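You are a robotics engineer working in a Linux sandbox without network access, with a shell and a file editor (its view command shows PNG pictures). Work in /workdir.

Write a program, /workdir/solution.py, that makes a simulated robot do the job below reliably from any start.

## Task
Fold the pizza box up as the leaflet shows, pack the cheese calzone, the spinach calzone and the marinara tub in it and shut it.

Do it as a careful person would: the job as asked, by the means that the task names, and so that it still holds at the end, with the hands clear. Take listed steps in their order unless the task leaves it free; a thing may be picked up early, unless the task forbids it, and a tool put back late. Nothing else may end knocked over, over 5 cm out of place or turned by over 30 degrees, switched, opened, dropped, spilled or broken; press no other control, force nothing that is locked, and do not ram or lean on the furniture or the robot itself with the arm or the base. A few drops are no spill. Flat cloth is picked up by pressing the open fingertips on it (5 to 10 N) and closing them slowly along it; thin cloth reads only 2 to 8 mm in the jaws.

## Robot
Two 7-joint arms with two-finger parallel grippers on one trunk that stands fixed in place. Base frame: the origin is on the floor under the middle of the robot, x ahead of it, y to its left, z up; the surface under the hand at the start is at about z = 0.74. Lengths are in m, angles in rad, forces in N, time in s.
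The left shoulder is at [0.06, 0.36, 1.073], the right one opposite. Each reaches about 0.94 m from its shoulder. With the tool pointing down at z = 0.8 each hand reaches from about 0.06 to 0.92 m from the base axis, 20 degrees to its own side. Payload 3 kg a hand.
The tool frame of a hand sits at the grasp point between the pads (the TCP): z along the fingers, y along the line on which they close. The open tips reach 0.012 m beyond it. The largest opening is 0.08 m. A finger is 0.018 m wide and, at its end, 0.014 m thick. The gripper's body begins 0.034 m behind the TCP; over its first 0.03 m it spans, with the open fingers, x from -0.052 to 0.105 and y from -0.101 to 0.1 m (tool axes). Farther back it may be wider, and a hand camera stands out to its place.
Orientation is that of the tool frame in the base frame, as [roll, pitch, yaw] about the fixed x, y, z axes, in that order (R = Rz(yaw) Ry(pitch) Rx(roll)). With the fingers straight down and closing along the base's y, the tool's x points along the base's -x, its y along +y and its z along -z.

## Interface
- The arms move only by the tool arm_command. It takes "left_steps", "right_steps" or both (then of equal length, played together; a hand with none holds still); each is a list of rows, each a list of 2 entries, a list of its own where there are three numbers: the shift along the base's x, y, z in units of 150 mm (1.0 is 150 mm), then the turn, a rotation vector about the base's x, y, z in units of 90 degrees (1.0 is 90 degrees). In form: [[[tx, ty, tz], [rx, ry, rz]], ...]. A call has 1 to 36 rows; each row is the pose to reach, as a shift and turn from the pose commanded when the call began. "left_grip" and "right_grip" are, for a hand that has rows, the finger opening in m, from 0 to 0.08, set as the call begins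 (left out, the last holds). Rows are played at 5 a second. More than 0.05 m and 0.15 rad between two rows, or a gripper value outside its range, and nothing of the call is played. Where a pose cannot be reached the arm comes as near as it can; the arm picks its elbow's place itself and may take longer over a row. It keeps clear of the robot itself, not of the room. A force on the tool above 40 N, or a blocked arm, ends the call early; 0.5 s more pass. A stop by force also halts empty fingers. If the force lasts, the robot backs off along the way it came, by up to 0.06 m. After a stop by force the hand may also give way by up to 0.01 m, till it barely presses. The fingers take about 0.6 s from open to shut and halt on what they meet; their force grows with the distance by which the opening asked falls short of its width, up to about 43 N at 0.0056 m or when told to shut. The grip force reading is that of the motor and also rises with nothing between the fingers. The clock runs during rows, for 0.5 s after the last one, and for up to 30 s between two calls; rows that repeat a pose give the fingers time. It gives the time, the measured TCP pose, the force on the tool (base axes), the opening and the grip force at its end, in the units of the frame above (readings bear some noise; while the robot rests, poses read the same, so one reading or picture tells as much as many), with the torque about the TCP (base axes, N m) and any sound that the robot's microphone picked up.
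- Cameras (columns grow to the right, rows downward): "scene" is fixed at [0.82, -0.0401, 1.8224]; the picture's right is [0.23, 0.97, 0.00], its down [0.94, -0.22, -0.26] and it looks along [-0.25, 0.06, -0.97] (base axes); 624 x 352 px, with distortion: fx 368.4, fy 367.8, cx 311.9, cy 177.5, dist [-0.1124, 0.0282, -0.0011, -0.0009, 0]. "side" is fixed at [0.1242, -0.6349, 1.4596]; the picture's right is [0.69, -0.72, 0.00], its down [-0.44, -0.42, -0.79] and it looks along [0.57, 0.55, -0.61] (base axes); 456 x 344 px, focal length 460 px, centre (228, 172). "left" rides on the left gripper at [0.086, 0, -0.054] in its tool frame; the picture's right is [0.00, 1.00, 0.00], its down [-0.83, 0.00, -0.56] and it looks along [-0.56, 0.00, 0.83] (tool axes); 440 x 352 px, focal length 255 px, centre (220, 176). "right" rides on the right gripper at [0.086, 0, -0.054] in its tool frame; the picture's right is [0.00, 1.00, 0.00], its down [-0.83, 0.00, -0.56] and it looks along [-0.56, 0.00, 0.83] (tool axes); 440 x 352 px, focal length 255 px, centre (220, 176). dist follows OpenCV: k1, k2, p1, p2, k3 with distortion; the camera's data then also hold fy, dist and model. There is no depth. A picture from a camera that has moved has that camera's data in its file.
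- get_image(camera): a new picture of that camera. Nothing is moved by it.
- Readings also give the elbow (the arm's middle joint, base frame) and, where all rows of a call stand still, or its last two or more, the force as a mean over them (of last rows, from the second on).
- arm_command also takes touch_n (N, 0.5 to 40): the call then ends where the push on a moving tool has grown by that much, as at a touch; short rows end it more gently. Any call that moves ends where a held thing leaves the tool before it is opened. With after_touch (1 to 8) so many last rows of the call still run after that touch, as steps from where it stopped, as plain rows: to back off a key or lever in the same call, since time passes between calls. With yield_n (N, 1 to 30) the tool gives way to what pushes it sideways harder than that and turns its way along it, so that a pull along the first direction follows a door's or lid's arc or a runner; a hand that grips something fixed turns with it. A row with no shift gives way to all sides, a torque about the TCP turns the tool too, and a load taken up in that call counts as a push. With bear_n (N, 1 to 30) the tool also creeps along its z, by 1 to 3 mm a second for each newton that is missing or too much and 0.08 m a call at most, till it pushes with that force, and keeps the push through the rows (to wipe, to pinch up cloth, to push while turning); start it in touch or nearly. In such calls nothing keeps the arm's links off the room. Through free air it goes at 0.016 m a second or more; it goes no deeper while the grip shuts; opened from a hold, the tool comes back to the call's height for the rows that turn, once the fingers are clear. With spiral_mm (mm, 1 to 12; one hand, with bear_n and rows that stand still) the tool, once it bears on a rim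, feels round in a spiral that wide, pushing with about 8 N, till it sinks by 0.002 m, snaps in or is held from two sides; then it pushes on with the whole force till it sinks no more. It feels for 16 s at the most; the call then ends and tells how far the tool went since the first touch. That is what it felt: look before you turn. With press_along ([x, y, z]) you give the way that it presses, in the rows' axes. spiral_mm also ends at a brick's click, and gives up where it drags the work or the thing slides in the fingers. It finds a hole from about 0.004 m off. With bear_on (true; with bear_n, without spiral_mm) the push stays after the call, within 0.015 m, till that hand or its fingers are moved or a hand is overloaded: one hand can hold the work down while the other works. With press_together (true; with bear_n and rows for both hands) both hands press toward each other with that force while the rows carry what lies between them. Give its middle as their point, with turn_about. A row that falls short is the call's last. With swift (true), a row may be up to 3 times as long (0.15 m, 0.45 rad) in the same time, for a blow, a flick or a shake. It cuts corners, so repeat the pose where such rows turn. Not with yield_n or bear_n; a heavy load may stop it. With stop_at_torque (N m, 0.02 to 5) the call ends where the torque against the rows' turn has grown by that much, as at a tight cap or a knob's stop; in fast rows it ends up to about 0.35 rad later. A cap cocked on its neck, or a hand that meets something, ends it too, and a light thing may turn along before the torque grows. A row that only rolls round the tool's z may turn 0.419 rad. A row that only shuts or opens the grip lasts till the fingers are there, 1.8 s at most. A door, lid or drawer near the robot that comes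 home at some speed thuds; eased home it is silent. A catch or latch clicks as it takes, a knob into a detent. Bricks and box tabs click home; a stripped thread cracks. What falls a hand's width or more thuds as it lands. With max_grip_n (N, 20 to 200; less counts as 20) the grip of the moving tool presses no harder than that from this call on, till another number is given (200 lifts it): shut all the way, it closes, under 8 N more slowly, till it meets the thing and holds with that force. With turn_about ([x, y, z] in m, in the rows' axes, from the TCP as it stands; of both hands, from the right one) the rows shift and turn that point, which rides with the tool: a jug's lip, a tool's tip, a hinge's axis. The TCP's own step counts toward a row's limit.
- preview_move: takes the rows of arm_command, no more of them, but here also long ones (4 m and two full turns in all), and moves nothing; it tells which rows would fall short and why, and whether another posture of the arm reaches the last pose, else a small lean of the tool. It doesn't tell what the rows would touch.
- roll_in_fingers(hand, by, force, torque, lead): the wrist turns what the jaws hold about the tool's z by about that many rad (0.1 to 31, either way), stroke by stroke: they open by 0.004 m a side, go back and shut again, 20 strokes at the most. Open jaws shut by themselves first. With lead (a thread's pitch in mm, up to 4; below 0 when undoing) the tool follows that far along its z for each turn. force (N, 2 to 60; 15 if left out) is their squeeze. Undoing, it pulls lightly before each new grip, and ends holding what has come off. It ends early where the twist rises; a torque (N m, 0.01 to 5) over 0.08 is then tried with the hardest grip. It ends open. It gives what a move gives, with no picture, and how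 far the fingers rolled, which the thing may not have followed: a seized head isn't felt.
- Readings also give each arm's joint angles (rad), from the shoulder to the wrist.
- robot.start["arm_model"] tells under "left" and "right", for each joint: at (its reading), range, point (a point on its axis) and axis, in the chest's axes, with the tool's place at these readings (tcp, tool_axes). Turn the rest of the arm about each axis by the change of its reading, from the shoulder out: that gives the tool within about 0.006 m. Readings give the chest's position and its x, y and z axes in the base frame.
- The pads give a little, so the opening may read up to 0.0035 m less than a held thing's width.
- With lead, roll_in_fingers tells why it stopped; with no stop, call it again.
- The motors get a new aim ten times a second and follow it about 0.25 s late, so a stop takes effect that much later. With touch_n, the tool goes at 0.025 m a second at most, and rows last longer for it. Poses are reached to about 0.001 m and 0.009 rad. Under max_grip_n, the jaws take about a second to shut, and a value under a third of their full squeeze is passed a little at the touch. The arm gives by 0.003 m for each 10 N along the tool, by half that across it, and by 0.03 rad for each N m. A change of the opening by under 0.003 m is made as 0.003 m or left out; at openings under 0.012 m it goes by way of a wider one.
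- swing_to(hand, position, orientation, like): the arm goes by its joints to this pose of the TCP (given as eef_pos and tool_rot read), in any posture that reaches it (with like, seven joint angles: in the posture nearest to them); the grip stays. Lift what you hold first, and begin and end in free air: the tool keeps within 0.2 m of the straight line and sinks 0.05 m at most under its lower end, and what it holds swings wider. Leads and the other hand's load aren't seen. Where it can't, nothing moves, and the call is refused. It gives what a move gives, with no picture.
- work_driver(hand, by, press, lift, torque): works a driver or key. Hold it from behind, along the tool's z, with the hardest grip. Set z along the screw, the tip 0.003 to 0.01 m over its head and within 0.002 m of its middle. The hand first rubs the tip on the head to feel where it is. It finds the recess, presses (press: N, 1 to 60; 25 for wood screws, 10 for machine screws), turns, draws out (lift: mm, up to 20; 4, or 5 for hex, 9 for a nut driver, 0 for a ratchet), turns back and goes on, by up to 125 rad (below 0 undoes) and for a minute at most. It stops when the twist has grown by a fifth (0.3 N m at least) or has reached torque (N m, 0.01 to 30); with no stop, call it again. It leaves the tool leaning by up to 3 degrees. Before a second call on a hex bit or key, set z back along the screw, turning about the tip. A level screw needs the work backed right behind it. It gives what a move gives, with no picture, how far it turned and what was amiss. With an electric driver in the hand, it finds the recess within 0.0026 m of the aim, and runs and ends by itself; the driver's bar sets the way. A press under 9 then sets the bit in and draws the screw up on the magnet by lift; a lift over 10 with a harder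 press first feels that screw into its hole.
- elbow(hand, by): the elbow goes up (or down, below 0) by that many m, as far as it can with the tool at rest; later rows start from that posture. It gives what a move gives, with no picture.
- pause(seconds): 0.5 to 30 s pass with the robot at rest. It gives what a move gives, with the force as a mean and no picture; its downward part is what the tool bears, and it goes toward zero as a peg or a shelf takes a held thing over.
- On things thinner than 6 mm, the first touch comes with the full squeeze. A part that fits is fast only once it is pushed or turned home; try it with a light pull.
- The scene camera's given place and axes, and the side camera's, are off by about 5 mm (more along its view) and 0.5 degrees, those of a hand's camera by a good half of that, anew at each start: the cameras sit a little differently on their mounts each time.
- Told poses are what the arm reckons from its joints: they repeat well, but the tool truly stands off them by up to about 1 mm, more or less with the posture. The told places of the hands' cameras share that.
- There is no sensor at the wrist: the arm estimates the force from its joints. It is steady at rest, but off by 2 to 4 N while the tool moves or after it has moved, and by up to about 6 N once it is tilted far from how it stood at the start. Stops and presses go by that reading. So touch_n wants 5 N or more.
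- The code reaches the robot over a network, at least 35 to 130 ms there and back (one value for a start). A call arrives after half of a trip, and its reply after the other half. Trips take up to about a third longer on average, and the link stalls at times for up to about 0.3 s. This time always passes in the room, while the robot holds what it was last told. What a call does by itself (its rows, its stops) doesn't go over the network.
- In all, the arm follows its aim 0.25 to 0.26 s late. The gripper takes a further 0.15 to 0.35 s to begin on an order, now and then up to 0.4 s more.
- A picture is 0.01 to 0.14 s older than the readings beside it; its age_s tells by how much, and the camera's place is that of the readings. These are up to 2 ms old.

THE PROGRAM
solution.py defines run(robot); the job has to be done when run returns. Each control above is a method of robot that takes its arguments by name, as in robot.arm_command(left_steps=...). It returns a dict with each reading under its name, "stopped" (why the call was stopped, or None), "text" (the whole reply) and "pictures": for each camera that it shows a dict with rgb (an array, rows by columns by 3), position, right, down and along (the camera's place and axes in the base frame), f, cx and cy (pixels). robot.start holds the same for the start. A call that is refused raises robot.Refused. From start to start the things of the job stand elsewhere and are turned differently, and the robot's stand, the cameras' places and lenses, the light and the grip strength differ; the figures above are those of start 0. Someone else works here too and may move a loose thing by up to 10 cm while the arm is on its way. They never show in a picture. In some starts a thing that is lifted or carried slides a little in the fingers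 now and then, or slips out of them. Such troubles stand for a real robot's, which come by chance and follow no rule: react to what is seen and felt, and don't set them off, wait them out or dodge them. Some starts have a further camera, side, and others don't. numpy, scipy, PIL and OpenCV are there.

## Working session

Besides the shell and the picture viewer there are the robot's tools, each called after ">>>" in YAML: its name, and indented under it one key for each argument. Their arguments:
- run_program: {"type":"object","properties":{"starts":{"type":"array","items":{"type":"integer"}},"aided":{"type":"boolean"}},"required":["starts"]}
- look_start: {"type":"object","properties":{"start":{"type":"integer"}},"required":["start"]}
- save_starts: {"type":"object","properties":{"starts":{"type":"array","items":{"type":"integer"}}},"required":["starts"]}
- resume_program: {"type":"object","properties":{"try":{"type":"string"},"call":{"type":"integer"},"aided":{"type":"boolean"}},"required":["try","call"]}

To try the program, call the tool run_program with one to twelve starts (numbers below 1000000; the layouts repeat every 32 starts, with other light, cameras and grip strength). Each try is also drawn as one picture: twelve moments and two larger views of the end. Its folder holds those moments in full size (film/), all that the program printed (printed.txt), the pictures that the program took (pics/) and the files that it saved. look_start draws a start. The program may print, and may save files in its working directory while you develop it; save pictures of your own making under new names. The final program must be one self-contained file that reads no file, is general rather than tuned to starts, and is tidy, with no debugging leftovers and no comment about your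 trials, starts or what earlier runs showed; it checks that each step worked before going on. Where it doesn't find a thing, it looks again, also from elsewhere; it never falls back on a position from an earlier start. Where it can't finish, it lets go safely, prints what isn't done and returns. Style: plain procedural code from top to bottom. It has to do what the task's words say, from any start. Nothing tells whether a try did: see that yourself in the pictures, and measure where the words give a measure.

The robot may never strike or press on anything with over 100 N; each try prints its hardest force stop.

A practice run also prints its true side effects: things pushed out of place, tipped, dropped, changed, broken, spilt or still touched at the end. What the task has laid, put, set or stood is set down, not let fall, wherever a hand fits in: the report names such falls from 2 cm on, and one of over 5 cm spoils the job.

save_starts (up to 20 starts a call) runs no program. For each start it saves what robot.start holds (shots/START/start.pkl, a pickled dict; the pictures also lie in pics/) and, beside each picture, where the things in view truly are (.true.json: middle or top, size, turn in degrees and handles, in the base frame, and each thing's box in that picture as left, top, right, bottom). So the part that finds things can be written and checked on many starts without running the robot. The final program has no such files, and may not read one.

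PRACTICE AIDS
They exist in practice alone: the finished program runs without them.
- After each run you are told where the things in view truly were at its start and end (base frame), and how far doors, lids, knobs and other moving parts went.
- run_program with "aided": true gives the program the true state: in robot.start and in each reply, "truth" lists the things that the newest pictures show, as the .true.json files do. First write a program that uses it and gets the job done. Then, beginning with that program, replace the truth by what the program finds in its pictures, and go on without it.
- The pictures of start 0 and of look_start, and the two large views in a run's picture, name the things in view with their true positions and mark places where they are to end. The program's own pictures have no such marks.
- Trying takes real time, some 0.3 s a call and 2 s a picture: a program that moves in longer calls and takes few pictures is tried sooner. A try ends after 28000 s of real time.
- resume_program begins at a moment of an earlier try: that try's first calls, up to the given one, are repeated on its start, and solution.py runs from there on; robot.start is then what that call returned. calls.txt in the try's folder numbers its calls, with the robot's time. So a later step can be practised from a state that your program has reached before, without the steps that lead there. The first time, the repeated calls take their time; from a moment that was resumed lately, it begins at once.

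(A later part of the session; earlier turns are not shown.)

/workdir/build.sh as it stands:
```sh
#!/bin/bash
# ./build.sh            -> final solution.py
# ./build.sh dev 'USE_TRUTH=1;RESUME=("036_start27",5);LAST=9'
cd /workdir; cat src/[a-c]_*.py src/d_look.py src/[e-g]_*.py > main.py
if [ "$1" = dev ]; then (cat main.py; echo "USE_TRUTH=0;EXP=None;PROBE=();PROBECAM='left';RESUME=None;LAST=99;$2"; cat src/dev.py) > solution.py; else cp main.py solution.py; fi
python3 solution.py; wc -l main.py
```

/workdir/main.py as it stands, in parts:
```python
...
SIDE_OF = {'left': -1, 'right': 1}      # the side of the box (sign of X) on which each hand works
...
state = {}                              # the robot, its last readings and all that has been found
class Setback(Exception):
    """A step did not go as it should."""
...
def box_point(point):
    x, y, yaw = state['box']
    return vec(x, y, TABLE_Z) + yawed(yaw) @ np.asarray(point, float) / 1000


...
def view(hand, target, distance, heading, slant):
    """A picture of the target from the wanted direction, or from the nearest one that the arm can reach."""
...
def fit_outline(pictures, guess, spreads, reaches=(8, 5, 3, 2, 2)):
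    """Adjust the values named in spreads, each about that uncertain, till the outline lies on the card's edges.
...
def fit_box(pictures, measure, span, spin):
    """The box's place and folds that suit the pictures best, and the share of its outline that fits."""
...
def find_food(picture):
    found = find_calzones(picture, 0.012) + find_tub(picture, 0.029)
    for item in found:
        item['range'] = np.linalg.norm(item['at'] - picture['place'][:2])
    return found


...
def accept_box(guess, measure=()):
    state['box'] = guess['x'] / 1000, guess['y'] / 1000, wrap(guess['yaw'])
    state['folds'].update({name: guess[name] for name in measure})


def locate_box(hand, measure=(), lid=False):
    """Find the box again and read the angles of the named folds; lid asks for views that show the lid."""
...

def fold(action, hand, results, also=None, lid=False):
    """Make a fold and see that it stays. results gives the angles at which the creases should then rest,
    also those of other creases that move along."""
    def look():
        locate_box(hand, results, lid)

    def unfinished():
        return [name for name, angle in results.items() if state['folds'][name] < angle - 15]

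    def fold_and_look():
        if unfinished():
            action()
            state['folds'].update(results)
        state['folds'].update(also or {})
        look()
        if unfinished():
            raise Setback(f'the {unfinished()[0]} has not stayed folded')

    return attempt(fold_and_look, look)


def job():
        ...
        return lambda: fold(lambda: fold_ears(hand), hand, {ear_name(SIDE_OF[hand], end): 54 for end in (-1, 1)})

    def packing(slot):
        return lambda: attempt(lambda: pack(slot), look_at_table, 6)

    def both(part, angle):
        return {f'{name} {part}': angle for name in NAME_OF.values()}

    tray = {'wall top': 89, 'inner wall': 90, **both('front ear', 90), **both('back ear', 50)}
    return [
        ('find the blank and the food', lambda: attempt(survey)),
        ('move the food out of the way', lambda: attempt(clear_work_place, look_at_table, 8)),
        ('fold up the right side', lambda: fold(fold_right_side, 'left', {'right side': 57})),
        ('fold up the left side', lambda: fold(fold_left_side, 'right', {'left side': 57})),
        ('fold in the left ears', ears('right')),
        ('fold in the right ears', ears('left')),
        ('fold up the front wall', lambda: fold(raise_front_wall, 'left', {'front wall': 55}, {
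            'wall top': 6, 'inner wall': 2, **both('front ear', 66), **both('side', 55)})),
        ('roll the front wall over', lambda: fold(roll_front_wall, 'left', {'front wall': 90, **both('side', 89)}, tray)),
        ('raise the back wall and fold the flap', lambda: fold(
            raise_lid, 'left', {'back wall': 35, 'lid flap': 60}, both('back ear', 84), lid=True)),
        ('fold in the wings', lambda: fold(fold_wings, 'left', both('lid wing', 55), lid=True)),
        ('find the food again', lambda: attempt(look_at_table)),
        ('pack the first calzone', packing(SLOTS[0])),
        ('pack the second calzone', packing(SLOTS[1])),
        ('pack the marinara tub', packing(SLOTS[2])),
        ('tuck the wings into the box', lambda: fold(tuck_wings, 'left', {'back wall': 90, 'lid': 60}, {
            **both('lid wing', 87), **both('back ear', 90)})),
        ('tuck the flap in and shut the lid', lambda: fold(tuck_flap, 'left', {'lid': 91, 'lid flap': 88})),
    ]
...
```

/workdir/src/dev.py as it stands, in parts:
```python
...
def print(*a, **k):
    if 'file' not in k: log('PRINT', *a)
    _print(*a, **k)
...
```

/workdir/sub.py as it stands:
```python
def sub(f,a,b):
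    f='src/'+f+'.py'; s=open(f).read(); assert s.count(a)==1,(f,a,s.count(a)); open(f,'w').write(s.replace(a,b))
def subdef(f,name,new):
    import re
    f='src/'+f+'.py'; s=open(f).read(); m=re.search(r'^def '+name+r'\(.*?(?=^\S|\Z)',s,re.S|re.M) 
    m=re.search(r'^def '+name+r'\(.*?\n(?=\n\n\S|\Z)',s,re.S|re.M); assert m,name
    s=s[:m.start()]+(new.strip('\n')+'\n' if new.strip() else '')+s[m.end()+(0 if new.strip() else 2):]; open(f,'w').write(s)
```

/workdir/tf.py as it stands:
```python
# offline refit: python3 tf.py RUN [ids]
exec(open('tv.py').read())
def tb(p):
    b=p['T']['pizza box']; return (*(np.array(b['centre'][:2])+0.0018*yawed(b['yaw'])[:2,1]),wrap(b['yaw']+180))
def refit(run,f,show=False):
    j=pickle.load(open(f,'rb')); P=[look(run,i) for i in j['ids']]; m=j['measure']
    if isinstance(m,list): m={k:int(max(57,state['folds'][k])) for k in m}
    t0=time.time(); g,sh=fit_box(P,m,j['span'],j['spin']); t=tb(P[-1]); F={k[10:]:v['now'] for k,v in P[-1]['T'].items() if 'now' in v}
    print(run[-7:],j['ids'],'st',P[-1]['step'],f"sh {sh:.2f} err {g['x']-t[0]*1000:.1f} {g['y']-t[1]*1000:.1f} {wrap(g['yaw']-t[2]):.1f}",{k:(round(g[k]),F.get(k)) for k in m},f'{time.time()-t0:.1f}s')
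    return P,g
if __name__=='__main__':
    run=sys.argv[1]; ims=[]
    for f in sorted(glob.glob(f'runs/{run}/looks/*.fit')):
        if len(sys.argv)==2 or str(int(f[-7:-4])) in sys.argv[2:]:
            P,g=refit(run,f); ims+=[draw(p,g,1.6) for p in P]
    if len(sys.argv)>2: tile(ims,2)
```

View /workdir/m.png

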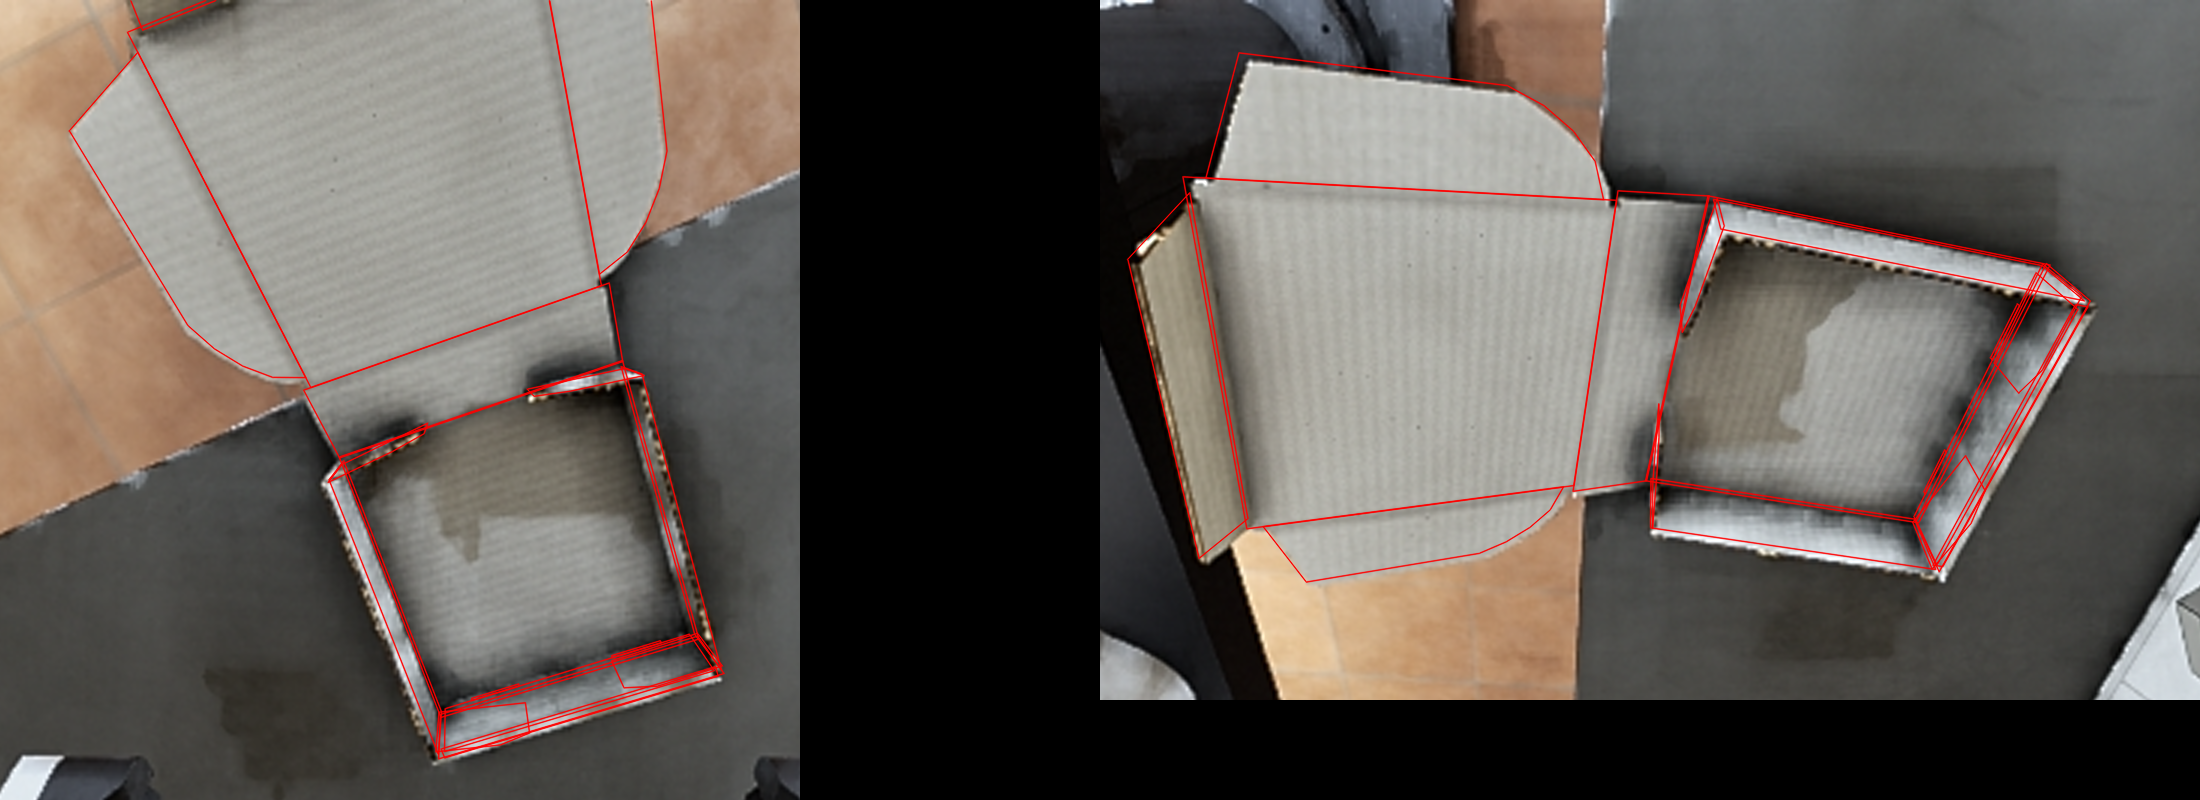

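```bash
cd /workdir && cat > /tmp/t.py <<'EOF'
exec(open('tf.py').read().split("if __name__")[0])
mount=None
for run in sys.argv[1:]:
  for f in sorted(glob.glob(f'runs/{run}/looks/*.fit')):
    j=pickle.load(open(f,'rb'))
    for i in j['ids']:
        p=look(run,i)
        if 'pizza box' not in p['now'] or p['step']==0: continue
        F={k[10:]:v['now'] for k,v in p['T'].items() if 'now' in v}; t=tb(p)
        G={**F,'x':t[0]*1000,'y':t[1]*1000,'yaw':t[2]}
        h,sh=fit_outline([p],G,{'x':20,'y':20,'yaw':5},(4,3,2,2)); a=p['axes'][:,2]; r=p['axes'][:,0]
        print(run[:3],i,p['hand'][0],'st',p['step'],'cam',np.round(p['place']*1000),f"right {np.degrees(np.arctan2(r[1],r[0]))-90:.0f} slant {np.degrees(np.arccos(-a[2])):.0f} | {sh:.2f} {h['x']-G['x']:.1f} {h['y']-G['y']:.1f} {h['yaw']-G['yaw']:.1f}")
EOF
python3 /tmp/t.py 041_start27 042_start27 044_start27 | awk 'NR%1==0' | head -60
```

```text
041 17 r st 2 cam [ 399. -150. 1076.] right -0 slant 30 | 0.97 -0.9 0.3 0.2
041 18 r st 2 cam [ 490. -249. 1085.] right 70 slant 26 | 0.94 -0.7 0.2 0.2
041 19 r st 2 cam [ 398. -150. 1076.] right -0 slant 30 | 0.96 -0.6 -0.4 -0.8
041 20 r st 2 cam [ 490. -249. 1084.] right 70 slant 26 | 0.96 -0.2 -0.2 -0.7
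041 21 l st 2 cam [ 405. -154. 1075.] right 0 slant 30 | 0.92 0.8 -0.0 -0.2
041 22 l st 2 cam [ 497.  -55. 1083.] right -70 slant 26 | 0.95 0.3 -0.5 -0.1
041 23 l st 3 cam [ 375. -150. 1075.] right -0 slant 30 | 0.96 0.4 -0.3 -0.3
041 24 l st 3 cam [ 467.  -51. 1083.] right -70 slant 26 | 0.93 0.1 -1.2 -0.2
041 25 r st 3 cam [ 375. -151. 1077.] right -0 slant 30 | 0.95 -0.4 0.4 -0.3
041 26 r st 3 cam [ 465. -250. 1084.] right 70 slant 26 | 0.86 0.0 0.4 -0.3
041 27 r st 4 cam [ 376. -154. 1076.] right -0 slant 30 | 0.93 0.5 0.1 -0.1
041 28 r st 4 cam [ 466. -252. 1084.] right 70 slant 26 | 0.82 0.7 -0.1 -0.1
041 29 l st 5 cam [ 376. -155. 1075.] right -0 slant 30 | 0.91 -0.0 0.1 0.1
041 30 l st 5 cam [ 467.  -56. 1083.] right -70 slant 26 | 0.95 0.2 -0.9 0.3
041 31 l st 5 cam [ 375. -154. 1075.] right -0 slant 30 | 0.92 0.4 0.5 0.1
041 32 l st 5 cam [ 467.  -56. 1083.] right -70 slant 26 | 0.91 0.4 0.1 0.2
042 1 l st 5 cam [ 376. -155. 1074.] right 0 slant 30 | 0.82 0.1 0.0 0.4
042 2 l st 5 cam [ 467.  -55. 1083.] right -70 slant 27 | 0.95 0.4 -0.1 0.5
042 3 l st 6 cam [ 376. -157. 1075.] right -0 slant 30 | 0.85 0.2 0.4 0.5
042 4 l st 6 cam [ 468.  -58. 1083.] right -70 slant 26 | 0.91 0.0 -0.3 0.7
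042 5 l st 7 cam [ 378. -161. 1075.] right 0 slant 30 | 0.81 0.0 -1.1 0.2
042 6 l st 7 cam [ 470.  -61. 1083.] right -70 slant 26 | 0.91 -0.4 -1.2 0.3
042 7 l st 7 cam [ 377. -151. 1075.] right -0 slant 30 | 0.77 0.3 -0.4 -0.0
042 8 l st 7 cam [ 469.  -52. 1083.] right -70 slant 26 | 0.90 -0.3 -1.3 0.1
044 1 l st None cam [ 377. -151. 1075.] right 0 slant 30 | 0.62 -0.3 1.7 0.2
044 2 l st None cam [ 468.  -52. 1083.] right -70 slant 26 | 0.88 -0.5 -1.7 0.4
044 3 l st 7 cam [ 376. -151. 1075.] right -0 slant 30 | 0.89 0.0 0.5 -0.2
044 4 l st 7 cam [ 468.  -52. 1083.] right -70 slant 26 | 0.81 -0.3 0.2 0.0
044 5 l st 8 cam [ 395.  -90. 1075.] right 0 slant 30 | 0.92 0.8 0.3 -0.3
044 6 l st 8 cam [ 487.    8. 1083.] right -70 slant 27 | 0.82 1.0 -0.5 -0.2
044 7 l st 8 cam [ 365. -145. 1199.] right -23 slant 27 | 0.84 0.6 -0.0 -0.2
044 8 l st 8 cam [ 463.   13. 1164.] right -84 slant 38 | 0.74 1.4 -0.7 -0.2
044 9 l st 9 cam [ 472.  -20. 1075.] right 0 slant 30 | 0.80 0.5 -1.8 0.1
044 10 l st 9 cam [ 564.   79. 1083.] right -70 slant 26 | 0.76 1.6 -3.1 0.2
044 11 l st 9 cam [ 437.    0. 1216.] right -24 slant 16 | 0.89 1.1 -3.7 -0.3
044 12 l st 9 cam [ 469.  186. 1164.] right -84 slant 38 | 0.83 3.3 -4.6 -0.3
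044 13 l st 9 cam [ 472.  -20. 1075.] right 0 slant 30 | 0.81 1.6 -1.3 0.2
044 14 l st 9 cam [ 564.   78. 1083.] right -70 slant 26 | 0.58 1.7 -2.5 0.2
044 15 l st 9 cam [ 438.    5. 1216.] right -23 slant 16 | 0.91 1.4 -2.7 0.1
044 16 l st 9 cam [ 470.  192. 1164.] right -84 slant 39 | 0.79 3.9 -4.1 0.2
044 17 l st 9 cam [ 472.  -21. 1075.] right 0 slant 30 | 0.81 1.0 -1.7 0.1
044 18 l st 9 cam [ 564.   79. 1084.] right -70 slant 26 | 0.64 1.8 -1.8 0.4
```

```bash
cd /workdir && cat > /tmp/t.py <<'EOF'
exec(open('tf.py').read().split("if __name__")[0])
for run,ids in (('041_start27',range(1,17)),('044_start27',range(5,19))):
  for i in ids:
    p=look(run,i); o=[]
    if 'edge' not in state: state.update(edge=.45,end=.4)
    for it in find_food(p):
        c=[t for k,t in p['T'].items() if it['kind'] in k and k in p['now']]
        if c: e=min(((it['at']-t['centre'][:2])*1000 for t in c),key=np.linalg.norm); o.append(f"{it['kind'][0]} {e[0]:.1f} {e[1]:.1f}")
    r=p['axes'][:,0]
    print(run[:3],i,p['hand'][0],np.round(p['place']*1000),f"{np.degrees(np.arctan2(r[1],r[0]))-90:.0f}",o)
EOF
python3 /tmp/t.py; sed -n '/^\[46[3-9]\]/p' runs/044_start27/log.txt | cut -c1-200
```

```text
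041 1 l [ 583.  220. 1219.] 0 ['c 1.4 -4.7', 'c -0.1 -4.2']
041 2 l [ 621.  140. 1168.] 0 ['c -0.4 -4.2', 't -0.8 -3.0']
041 3 r [ 603. -151. 1207.] 0 ['c -0.6 -14.7', 't -2.1 -8.1']
041 4 l [ 510. -143. 1156.] -0 ['c -4.1 -6.7']
041 5 l [ 551.  -73. 1022.] -80 []
041 6 l [ 529. -142. 1034.] 50 ['c -2.6 -5.6', 't -2.6 -2.3']
041 7 r [ 510. -204. 1156.] 0 []
041 8 r [ 551. -276. 1023.] 80 ['c 6.6 -21.1', 'c 0.4 -17.2']
041 9 r [ 528. -206. 1034.] -50 []
041 10 l [482. 108. 885.] 74 ['c 0.9 -2.9']
041 11 l [492. 202. 848.] 74 []
041 12 l [669. 235. 885.] -76 ['c -0.4 -0.3']
041 13 l [675. 369. 848.] -76 []
041 14 l [683.  32. 892.] -0 ['t 0.2 -1.9']
041 15 l [713. 286. 855.] -0 []
041 16 l [ 584.  219. 1219.] -0 ['c 2.5 -4.2', 'c -0.2 -3.8', 't -1.0 -4.0']
044 5 l [ 395.  -90. 1075.] 0 []
044 6 l [ 487.    8. 1083.] -70 []
044 7 l [ 365. -145. 1199.] -23 []
044 8 l [ 463.   13. 1164.] -84 []
044 9 l [ 472.  -20. 1075.] 0 []
044 10 l [ 564.   79. 1083.] -70 []
044 11 l [ 437.    0. 1216.] -24 ['c 0.3 -6.8']
044 12 l [ 469.  186. 1164.] -84 []
044 13 l [ 472.  -20. 1075.] 0 []
044 14 l [ 564.   78. 1083.] -70 []
044 15 l [ 438.    5. 1216.] -23 ['c -0.1 -6.3']
044 16 l [ 470.  192. 1164.] -84 []
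044 17 l [ 472.  -21. 1075.] 0 []
044 18 l [ 564.   79. 1084.] -70 []
[463] travel:257<view:327  L(-0.5 93.8 179.8) F(0.1 2.4 -0.4) op35.3/0.0
[464] travel:258<view:327 SW L(0.4 -45.5 275.1) F(0.6 1.0 -0.3) op35.3/0.0
[465] view:329<locate_box:662  L(0.1 -45.4 275.1) F(0.2 1.0 -0.2) op80.0/0.0
[468] travel:258<view:327 SW L(-25.7 -9.7 277.8) F(0.7 2.1 1.4) op80.0/0.0
```

```bash
cd /workdir && cat src/e_food.py
```

```text
# ---------------------------------------------------------------- handling the food

SLOTS = [('calzone', -36, -26, 90), ('calzone', 36, -26, -90), ('tub', 0, 50, None)]    # kind, X, Y, yaw in the box


def middle_line(item):
    return item['at'] + np.outer((-1, 0, 1), cos_sin(item['yaw'])) * FOOD[item['kind']]['half_length']


def others(item):
    return [other for other in state['food'] if other is not item]


def gap_between(item, other):
    apart = np.linalg.norm(middle_line(item)[:, None] - middle_line(other), axis=2).min()
    return apart - FOOD[item['kind']]['radius'] - FOOD[other['kind']]['radius']


def heights_around(item):
    """A plan of how high everything but this piece of food stands."""
    heights = np.zeros(PLAN.shape[:2], np.float32)
    for other in others(item):
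        ends = cells_of(middle_line(other)).tolist()
        cv2.line(heights, ends[0], ends[2], 0.032, round(2 * FOOD[other['kind']]['radius'] / CELL))
    return np.maximum.reduce([heights, box_heights(state['box']), state['leaflet']])


def hand_points(width):
    """Points (m, tool frame) on the parts of the open hand that could touch something."""
    fingers = [(x, side * (width / 2 + y), z) for side in (-1, 1) for x in (-9, 9)
               for y, z in ((0, 12), (14, 12), (18, -10), (26, -34))]
    body = [(x, y, z) for x in (-30, 0, 30) for y in range(-100, 101, 10) for z in (-34, -90)]
    fittings = [(x, y, -38) for x in (-52, 55, 80, 105) for y in (-20, 0, 20)]
    return np.array(fingers + body + fittings) / 1000


def within_reach(hand, pose):
    shoulder = np.array(state['robot'].start['chest position']) + state['robot'].start['arm_model'][hand]['point'][0]
    return np.linalg.norm(backed(pose, 207)[0] - shoulder) < 0.795


def grasps_of(item, upright):
    """The clear ways to take a piece of food, as (hand, pose, opening), the plainest first."""
    kind, heights = FOOD[item['kind']], heights_around(item)
    tight, roomy = grown(heights, 0.004), grown(heights, 0.014)
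    ground = vec(*item['at'], TABLE_Z + value_at(box_heights(state['box']), item['at']).clip(0, 0.003))
    twists = range(-90, 90, 15) if item['kind'] == 'tub' else [0] if upright else (0, -15, 15, -30, 30)
    tilts = [(0, 0)] if upright else itertools.product((0, 10, -10, 20, 30, 38), (0, -6, 6))
    found = []
    for (pitch, roll), twist, flip, width in itertools.product(tilts, twists, (0, 180), (78, kind['width'] + 12)):
        axes = yawed(item['yaw'] + twist + flip) @ DOWN @ turn((0, 1, 0), pitch) @ turn((1, 0, 0), roll)
        points = hand_points(width) @ axes.T
        place = ground + (0, 0, max(kind['grasp_z'], 0.003 - points[:, 2].min()))
        points += place
        if (points[:, 2] - TABLE_Z - value_at(tight, points)).min() < 0.002 or (twist and item['kind'] != 'tub' and width < 78):
            continue
        cramped = (points[:, 2] - TABLE_Z - value_at(roomy, points)).min() < 0.002
        cost = abs(pitch) / 15 + abs(roll) / 3 + 2 * cramped + (width < 78) + 0.1 * axes[0, 0]
        cost += abs(twist) / (8 if item['kind'] == 'calzone' else 900)
        found += [(cost + 3 * (hand == 'right'), hand, (place, axes), width) for hand in HANDS
                  if within_reach(hand, (place, axes))]
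    return [each[1:] for each in sorted(found, key=lambda each: each[0])]


def carry_path(grasp, goal, spin, height):
    """From a grasp up by height (mm), over to the goal while turning by spin, and down to it."""
    across = [(grasp[0] + part * (goal - grasp[0]), yawed(part * spin) @ grasp[1])
              for part in sweep(0, 1, min(0.34, 45 / (abs(spin) + 1)))]
    return [grasp] + [raised(pose, height) for pose in [grasp] + across] + [across[-1]]


def spare_room():
    """A plan of how far each cell is from the table's borders and from where the box and the hands will work."""
    x, y = PLAN[..., 0], PLAN[..., 1]
    taken = sum(box_heights(box) for box in box_path(state['box'] if is_tray() else edge_place()))
    free = on_table(0.012) & (y > 0.13) & ((y > 0.18) | (x > state['edge'] + 0.09)) & (grown(taken, 0.014) == 0)
    inside, outside = (cv2.distanceTransform(mask.astype(np.uint8), cv2.DIST_L2, 5) for mask in (free, ~free))
    return (inside - outside) * CELL


def astray(item, room):
    """By how much (m) a piece of food lies in the way, or too far off for the upright left hand."""
    in_the_way = FOOD[item['kind']]['radius'] - value_at(room, middle_line(item)).min()
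    return max(in_the_way, np.linalg.norm(item['at'] - (0.06, 0.36)) - 0.77)


def plan_aside(item):
    """How to take a piece of food to a free spot near the left hand: (hand, opening, path, its new place)."""
    room, spots = spare_room(), []
    for x, y, spin in itertools.product(np.arange(0.5, 0.83, 0.015), np.arange(0.0, 0.4, 0.015), range(-90, 91, 30)):
        goal = dict(item, at=vec(x, y), yaw=item['yaw'] + spin)
        gap, off = min(gap_between(goal, other) for other in others(item)), astray(goal, room)
        if gap > 0.025 and off < max(0, astray(item, room) - 0.03):
            cost = 400 * max(off + 0.008, 0) + 100 * max(0.045 - gap, 0) + abs(spin) / 200 - 4 * min(y, 0.28)
            spots.append((cost + np.linalg.norm(goal['at'] - item['at']), spin, goal))
    spots.sort(key=lambda spot: spot[0])
    for hand, grasp, width in grasps_of(item, upright=False)[:60]:
        if not can_follow(hand, [raised(grasp, 75), grasp]):
            continue
        paths = ((carry_path(grasp, vec(*goal['at'], grasp[0][2]), spin, 66 if is_tray() else 38), goal)
                 for _, spin, goal in spots)
        for path, goal in itertools.islice((each for each in paths if within_reach(hand, each[0][-1])), 15):
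            if can_follow(hand, path):
                return hand, width, path, goal
    raise Setback(f"no way was found to move the {item['kind']}")


def plan_packing(item, slot):
    """How to take a piece of food to its slot in the box, as plan_aside gives it; None where there is no way."""
    kind, x, y, yaw = slot
    place = box_point((x, y, max(FOOD[kind]['grasp_z'] * 1000 + 3.5, 22)))
    for hand, grasp, width in grasps_of(item, upright=True):
        if yaw is None:
            spin = wrap(2 * (state['box'][2] - np.degrees(np.arctan2(grasp[1][1, 1], grasp[1][0, 1])))) / 2
            spins = spin, spin - np.copysign(180, spin)
        else:
            spin = wrap(state['box'][2] + yaw - item['yaw'])
            spins = spin, spin - np.copysign(360, spin)
        for spin in spins:
            path = carry_path(grasp, place, spin, 66)
            if abs(spin) < 200 and can_follow(hand, path):
                return hand, width, path, dict(item, at=place[:2], yaw=item['yaw'] + spin)
    return None


def holds_food(hand):
    return state['reply'][hand + '_finger_force'] > 1.0 and opening(hand) > 30


def squeeze(hand, kind):
    """Close on food in small steps, just hard enough to lift it."""
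    width = FOOD[kind]['width'] - 1.6
    grip(hand, width + 11, rows=1, max_grip_n=20)
    for _ in range(8):
        grip(hand, width + 5, rows=1)
        grip(hand, width, rows=1)
        wait(0.5)
        force = state['reply'][hand + '_finger_force']
        if force >= FOOD[kind]['force']:
            return
        width -= 0.7 if force > 0.5 else 1.4
    raise Setback(f'the {kind} is not in the fingers')


def hover_over(item, plan):
    """Go above a piece of food and look, till it is seen to lie where the plan takes it. Returns that plan."""
    for looks in range(5):
        planned = plan(item)
        if planned is None:
            raise Setback(f"the {item['kind']} cannot be reached")
        hand, width, path, _ = planned
        hover = raised(path[0], 75)
        if looks and np.linalg.norm(hover[0] - aim(hand)[0]) < 0.015 and np.linalg.norm(
                rotation_between(hover[1], aim(hand)[1])) < 0.3:
            return planned
        park(OTHER[hand])
        travel(hand, (vec(min(hover[0][0], 0.72), hover[0][1], TABLE_Z + 0.22), hover[1]))
        move(hand, raised(hover, 50), hover, width=78)
        seen = [each for each in find_food(snap(hand)) if each['kind'] == item['kind']
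                and np.linalg.norm(each['at'] - item['at']) < 0.04]
        if not seen:
            raise Setback(f"the {item['kind']} is no longer where it was")
        item.update(seen[0])
    raise Setback(f"the {item['kind']} does not stay in its place")


def carry(item, plan):
    """Pick up a piece of food, take it where the plan says and set it down."""
    kind = item['kind']
    hand, width, path, goal = hover_over(item, plan)
    move(hand, raised(path[0], 75), raised(path[0], 30), width=width)
    if move(hand, path[0], touch_n=7) and aim(hand)[0][2] > path[0][0][2] + 0.003:
        raise Setback(f'the fingers met something at the {kind}')
    move(hand, path[0])
    squeeze(hand, kind)
    state['load'] = hand
    move(hand, raised(path[0], 8), path[1], step=0.02)
    move(hand, *path[2:-1], step=0.03)
    if not holds_food(hand):
        raise Setback(f'the {kind} has slipped out')
    snap(hand)
    if move(hand, path[-1], touch_n=7) and aim(hand)[0][2] > path[-1][0][2] + 0.008:
        raise Setback(f'the {kind} met something on its way down')
    grip(hand, opening(hand) + 6, max_grip_n=200)
    state['load'] = None
    item.update(goal)
    move(hand, raised(path[-1], 90))


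def clear_work_place():
    """Move aside all food that lies in the way or too far off, and see that it has got there."""
    for _ in range(8):
        room = spare_room()
        waiting = [item for item in state['food'] if astray(item, room) > 0.004]
        if not waiting:
            return
        carry(max(waiting, key=lambda item: item['at'][1]), plan_aside)
        if len(waiting) == 1:
            find_all_food()
    raise Setback('food still lies in the way')


def place_in_box(item):
    """Where a piece of food lies in the box's frame (mm), and its yaw there."""
    x, y, yaw = state['box']
    return (vec(*item['at'], 0) - (x, y, 0)) @ yawed(yaw) * 1000, wrap(item['yaw'] - yaw)


def fills(item, slot):
    kind, x, y, yaw = slot
    at, turned = place_in_box(item)
    return item['kind'] == kind and np.abs(at[:2] - (x, y)).max() < 14 and (
        yaw is None or abs(wrap(2 * (turned - yaw))) < 40)


def pack(slot):
    """Lay a piece of food in its slot and see that it lies there."""
    for _ in range(4):
        if any(fills(item, slot) for item in state['food']):
            return
        loose = [item for item in state['food']
                 if item['kind'] == slot[0] and not any(fills(item, other) for other in SLOTS)]
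        item = min(loose, key=lambda item: np.linalg.norm(place_in_box(item)[0]))
        if plan_packing(item, slot) is None:
            carry(item, plan_aside)
        else:
            carry(item, lambda item: plan_packing(item, slot))
        find_all_food(locate_box('left'))
    raise Setback(f'the {slot[0]} is not in its place in the box')
```

```bash
cd /workdir && cat > /tmp/p.py <<'EOF'
from sub import *
subdef('d_look','locate_box','''def locate_box(hand, folds=None):
    """Find the box again and read the angles of some folds; each is given with the angle that it should have."""
    measure = dict(folds or {})
    if state['folds']['back wall'] > 15:        # the raised back wall sags under the lid, so it is read every time
        measure.setdefault('back wall', round(state['folds']['back wall']))
    sideways = 70 * SIDE_OF[hand]
    if 'back wall' in measure:
        target = (0, -110, 60) if state['folds']['lid'] < 30 else (0, -20, 80)
        distance, views = 0.42, ((sideways / 3, 8), (sideways * 1.2, 30))
    else:
        target, distance, views = (0, 0, 20), 0.34, ((0, 22), (sideways, 18))
    for farther in (0, 0.1):
        pictures = [view(hand, box_point(target), distance + farther, heading, slant) for heading, slant in views]
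        guess, share = fit_box(pictures, measure, 120 + 1000 * farther, 45)
        if share > 0.55:
            accept_box(guess, measure)
            return pictures
    raise Setback('the box is not to be seen')
''')
sub('g_run',"def fold(action, hand, results, also=None, lid=False):","def fold(action, hand, results, also=None):")
sub('g_run',"locate_box(hand, results, lid)","locate_box(hand, results)")
sub('g_run',"both('back ear', 84), lid=True))","both('back ear', 84)))")
sub('g_run',"both('lid wing', 55), lid=True))","both('lid wing', 55)))")
sub('g_run',"**both('front ear', 90), **both('back ear', 50)}","**both('front ear', 90), **both('back ear', 55)}")
EOF
PYTHONPATH=. python3 /tmp/p.py; ./build.sh dev 'RESUME=["044_start27",9]'
```

```text
1563 main.py
```

>>> resume_program:
  try: "044_start27"
  call: 450
  aided: true

```text
start 27: the program ran to its end; ended at 1647 s after 332 calls; force stops 0; side effects: none; picture: runs/045_start27/film.png
truly, at the start (base frame, m): pizza box middle [0.569, -0.17, 0.741], turned -179.0 degrees; cheese calzone middle [0.502, 0.194, 0.753], turned 73.0 degrees; pizza box inside top [0.569, -0.172, 0.743], turned -179.0 degrees; spinach calzone middle [0.688, 0.154, 0.753], turned 103.0 degrees; marinara tub middle [0.771, 0.033, 0.754], turned 139.0 degrees; pizza box right side middle [0.451, -0.172, 0.741], turned to -0.0 degrees (shut 90.0, open 0.0); pizza box right back ear middle [0.452, -0.294, 0.741], turned to 0.0 degrees (shut 90.0, open 0.0); pizza box back wall middle [0.571, -0.293, 0.741], turned to -0.0 degrees (shut 90.0, open 0.0); pizza box right front ear middle [0.45, -0.049, 0.741], turned to -0.0 degrees (shut 90.0, open 0.0); pizza box front wall middle [0.568, -0.047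, 0.741], turned to -0.0 degrees (shut 90.0, open 0.0); pizza box left side middle [0.687, -0.169, 0.741], turned to 0.0 degrees (shut 90.0, open 0.0); pizza box left back ear middle [0.689, -0.291, 0.741], turned to 0.0 degrees (shut 90.0, open 0.0); pizza box lid middle [0.572, -0.411, 0.741], turned to 0.0 degrees (shut 90.0, open 0.0); pizza box right lid wing middle [0.464, -0.416, 0.741], turned to 0.0 degrees (shut 90.0, open 0.0); pizza box wall top middle [0.567, -0.017, 0.741], turned to -0.0 degrees (shut 90.0, open 0.0); pizza box inner wall middle [0.567, 0.012, 0.741], turned to -0.0 degrees (shut 90.0, open 0.0)
truly, at the end (base frame, m): pizza box middle [0.759, -0.039, 0.741], turned 88.0 degrees; cheese calzone middle [0.735, -0.005, 0.756], turned 178.0 degrees; pizza box inside top [0.757, -0.039, 0.743], turned 88.0 degrees; spinach calzone middle [0.734, -0.077, 0.756], turned -2.0 degrees; marinara tub middle [0.81, -0.045, 0.757], turned -146.0 degrees
truly, parts that move: pizza box right side turns from 90 (shut) to 0 (open) degrees: -0 at the start, -0 to 91.6 on the way, 89.1 at the end; pizza box right back ear turns from 90 (shut) to 0 (open) degrees: 0 at the start, 0 to 119.9 on the way, 69.1 at the end; pizza box back wall turns from 90 (shut) to 0 (open) degrees: -0 at the start, -0.3 to 65 on the way, 8.6 at the end; pizza box right front ear turns from 90 (shut) to 0 (open) degrees: -0 at the start, -0 to 90 on the way, 89.6 at the end; pizza box front wall turns from 90 (shut) to 0 (open) degrees: -0 at the start, -0 to 90.5 on the way, 89.5 at the end; pizza box left side turns from 90 (shut) to 0 (open) degrees: 0 at the start, 0 to 89.5 on the way, 89.1 at the end; pizza box left back ear turns from 90 (shut) to 0 (open)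 degrees: 0 at the start, 0 to 120.8 on the way, 69.9 at the end; pizza box lid turns from 90 (shut) to 0 (open) degrees: 0 at the start, -1.3 to 94.4 on the way, 48.4 at the end
Setback: the tub is not in the fingers
Setback: stopped in row 10 (left hand): the held thing left the tool; the commanded pose is now the measured one
Setback: stopped in row 1 (left hand): the held thing left the tool; the commanded pose is now the measured one
Setback: stopped in row 1 (left hand): the held thing left the tool; the commanded pose is now the measured one
Setback: the box is not to be seen
Setback: the box is not to be seen
Setback: the box is not to be seen
Not done: tuck the wings into the box
```

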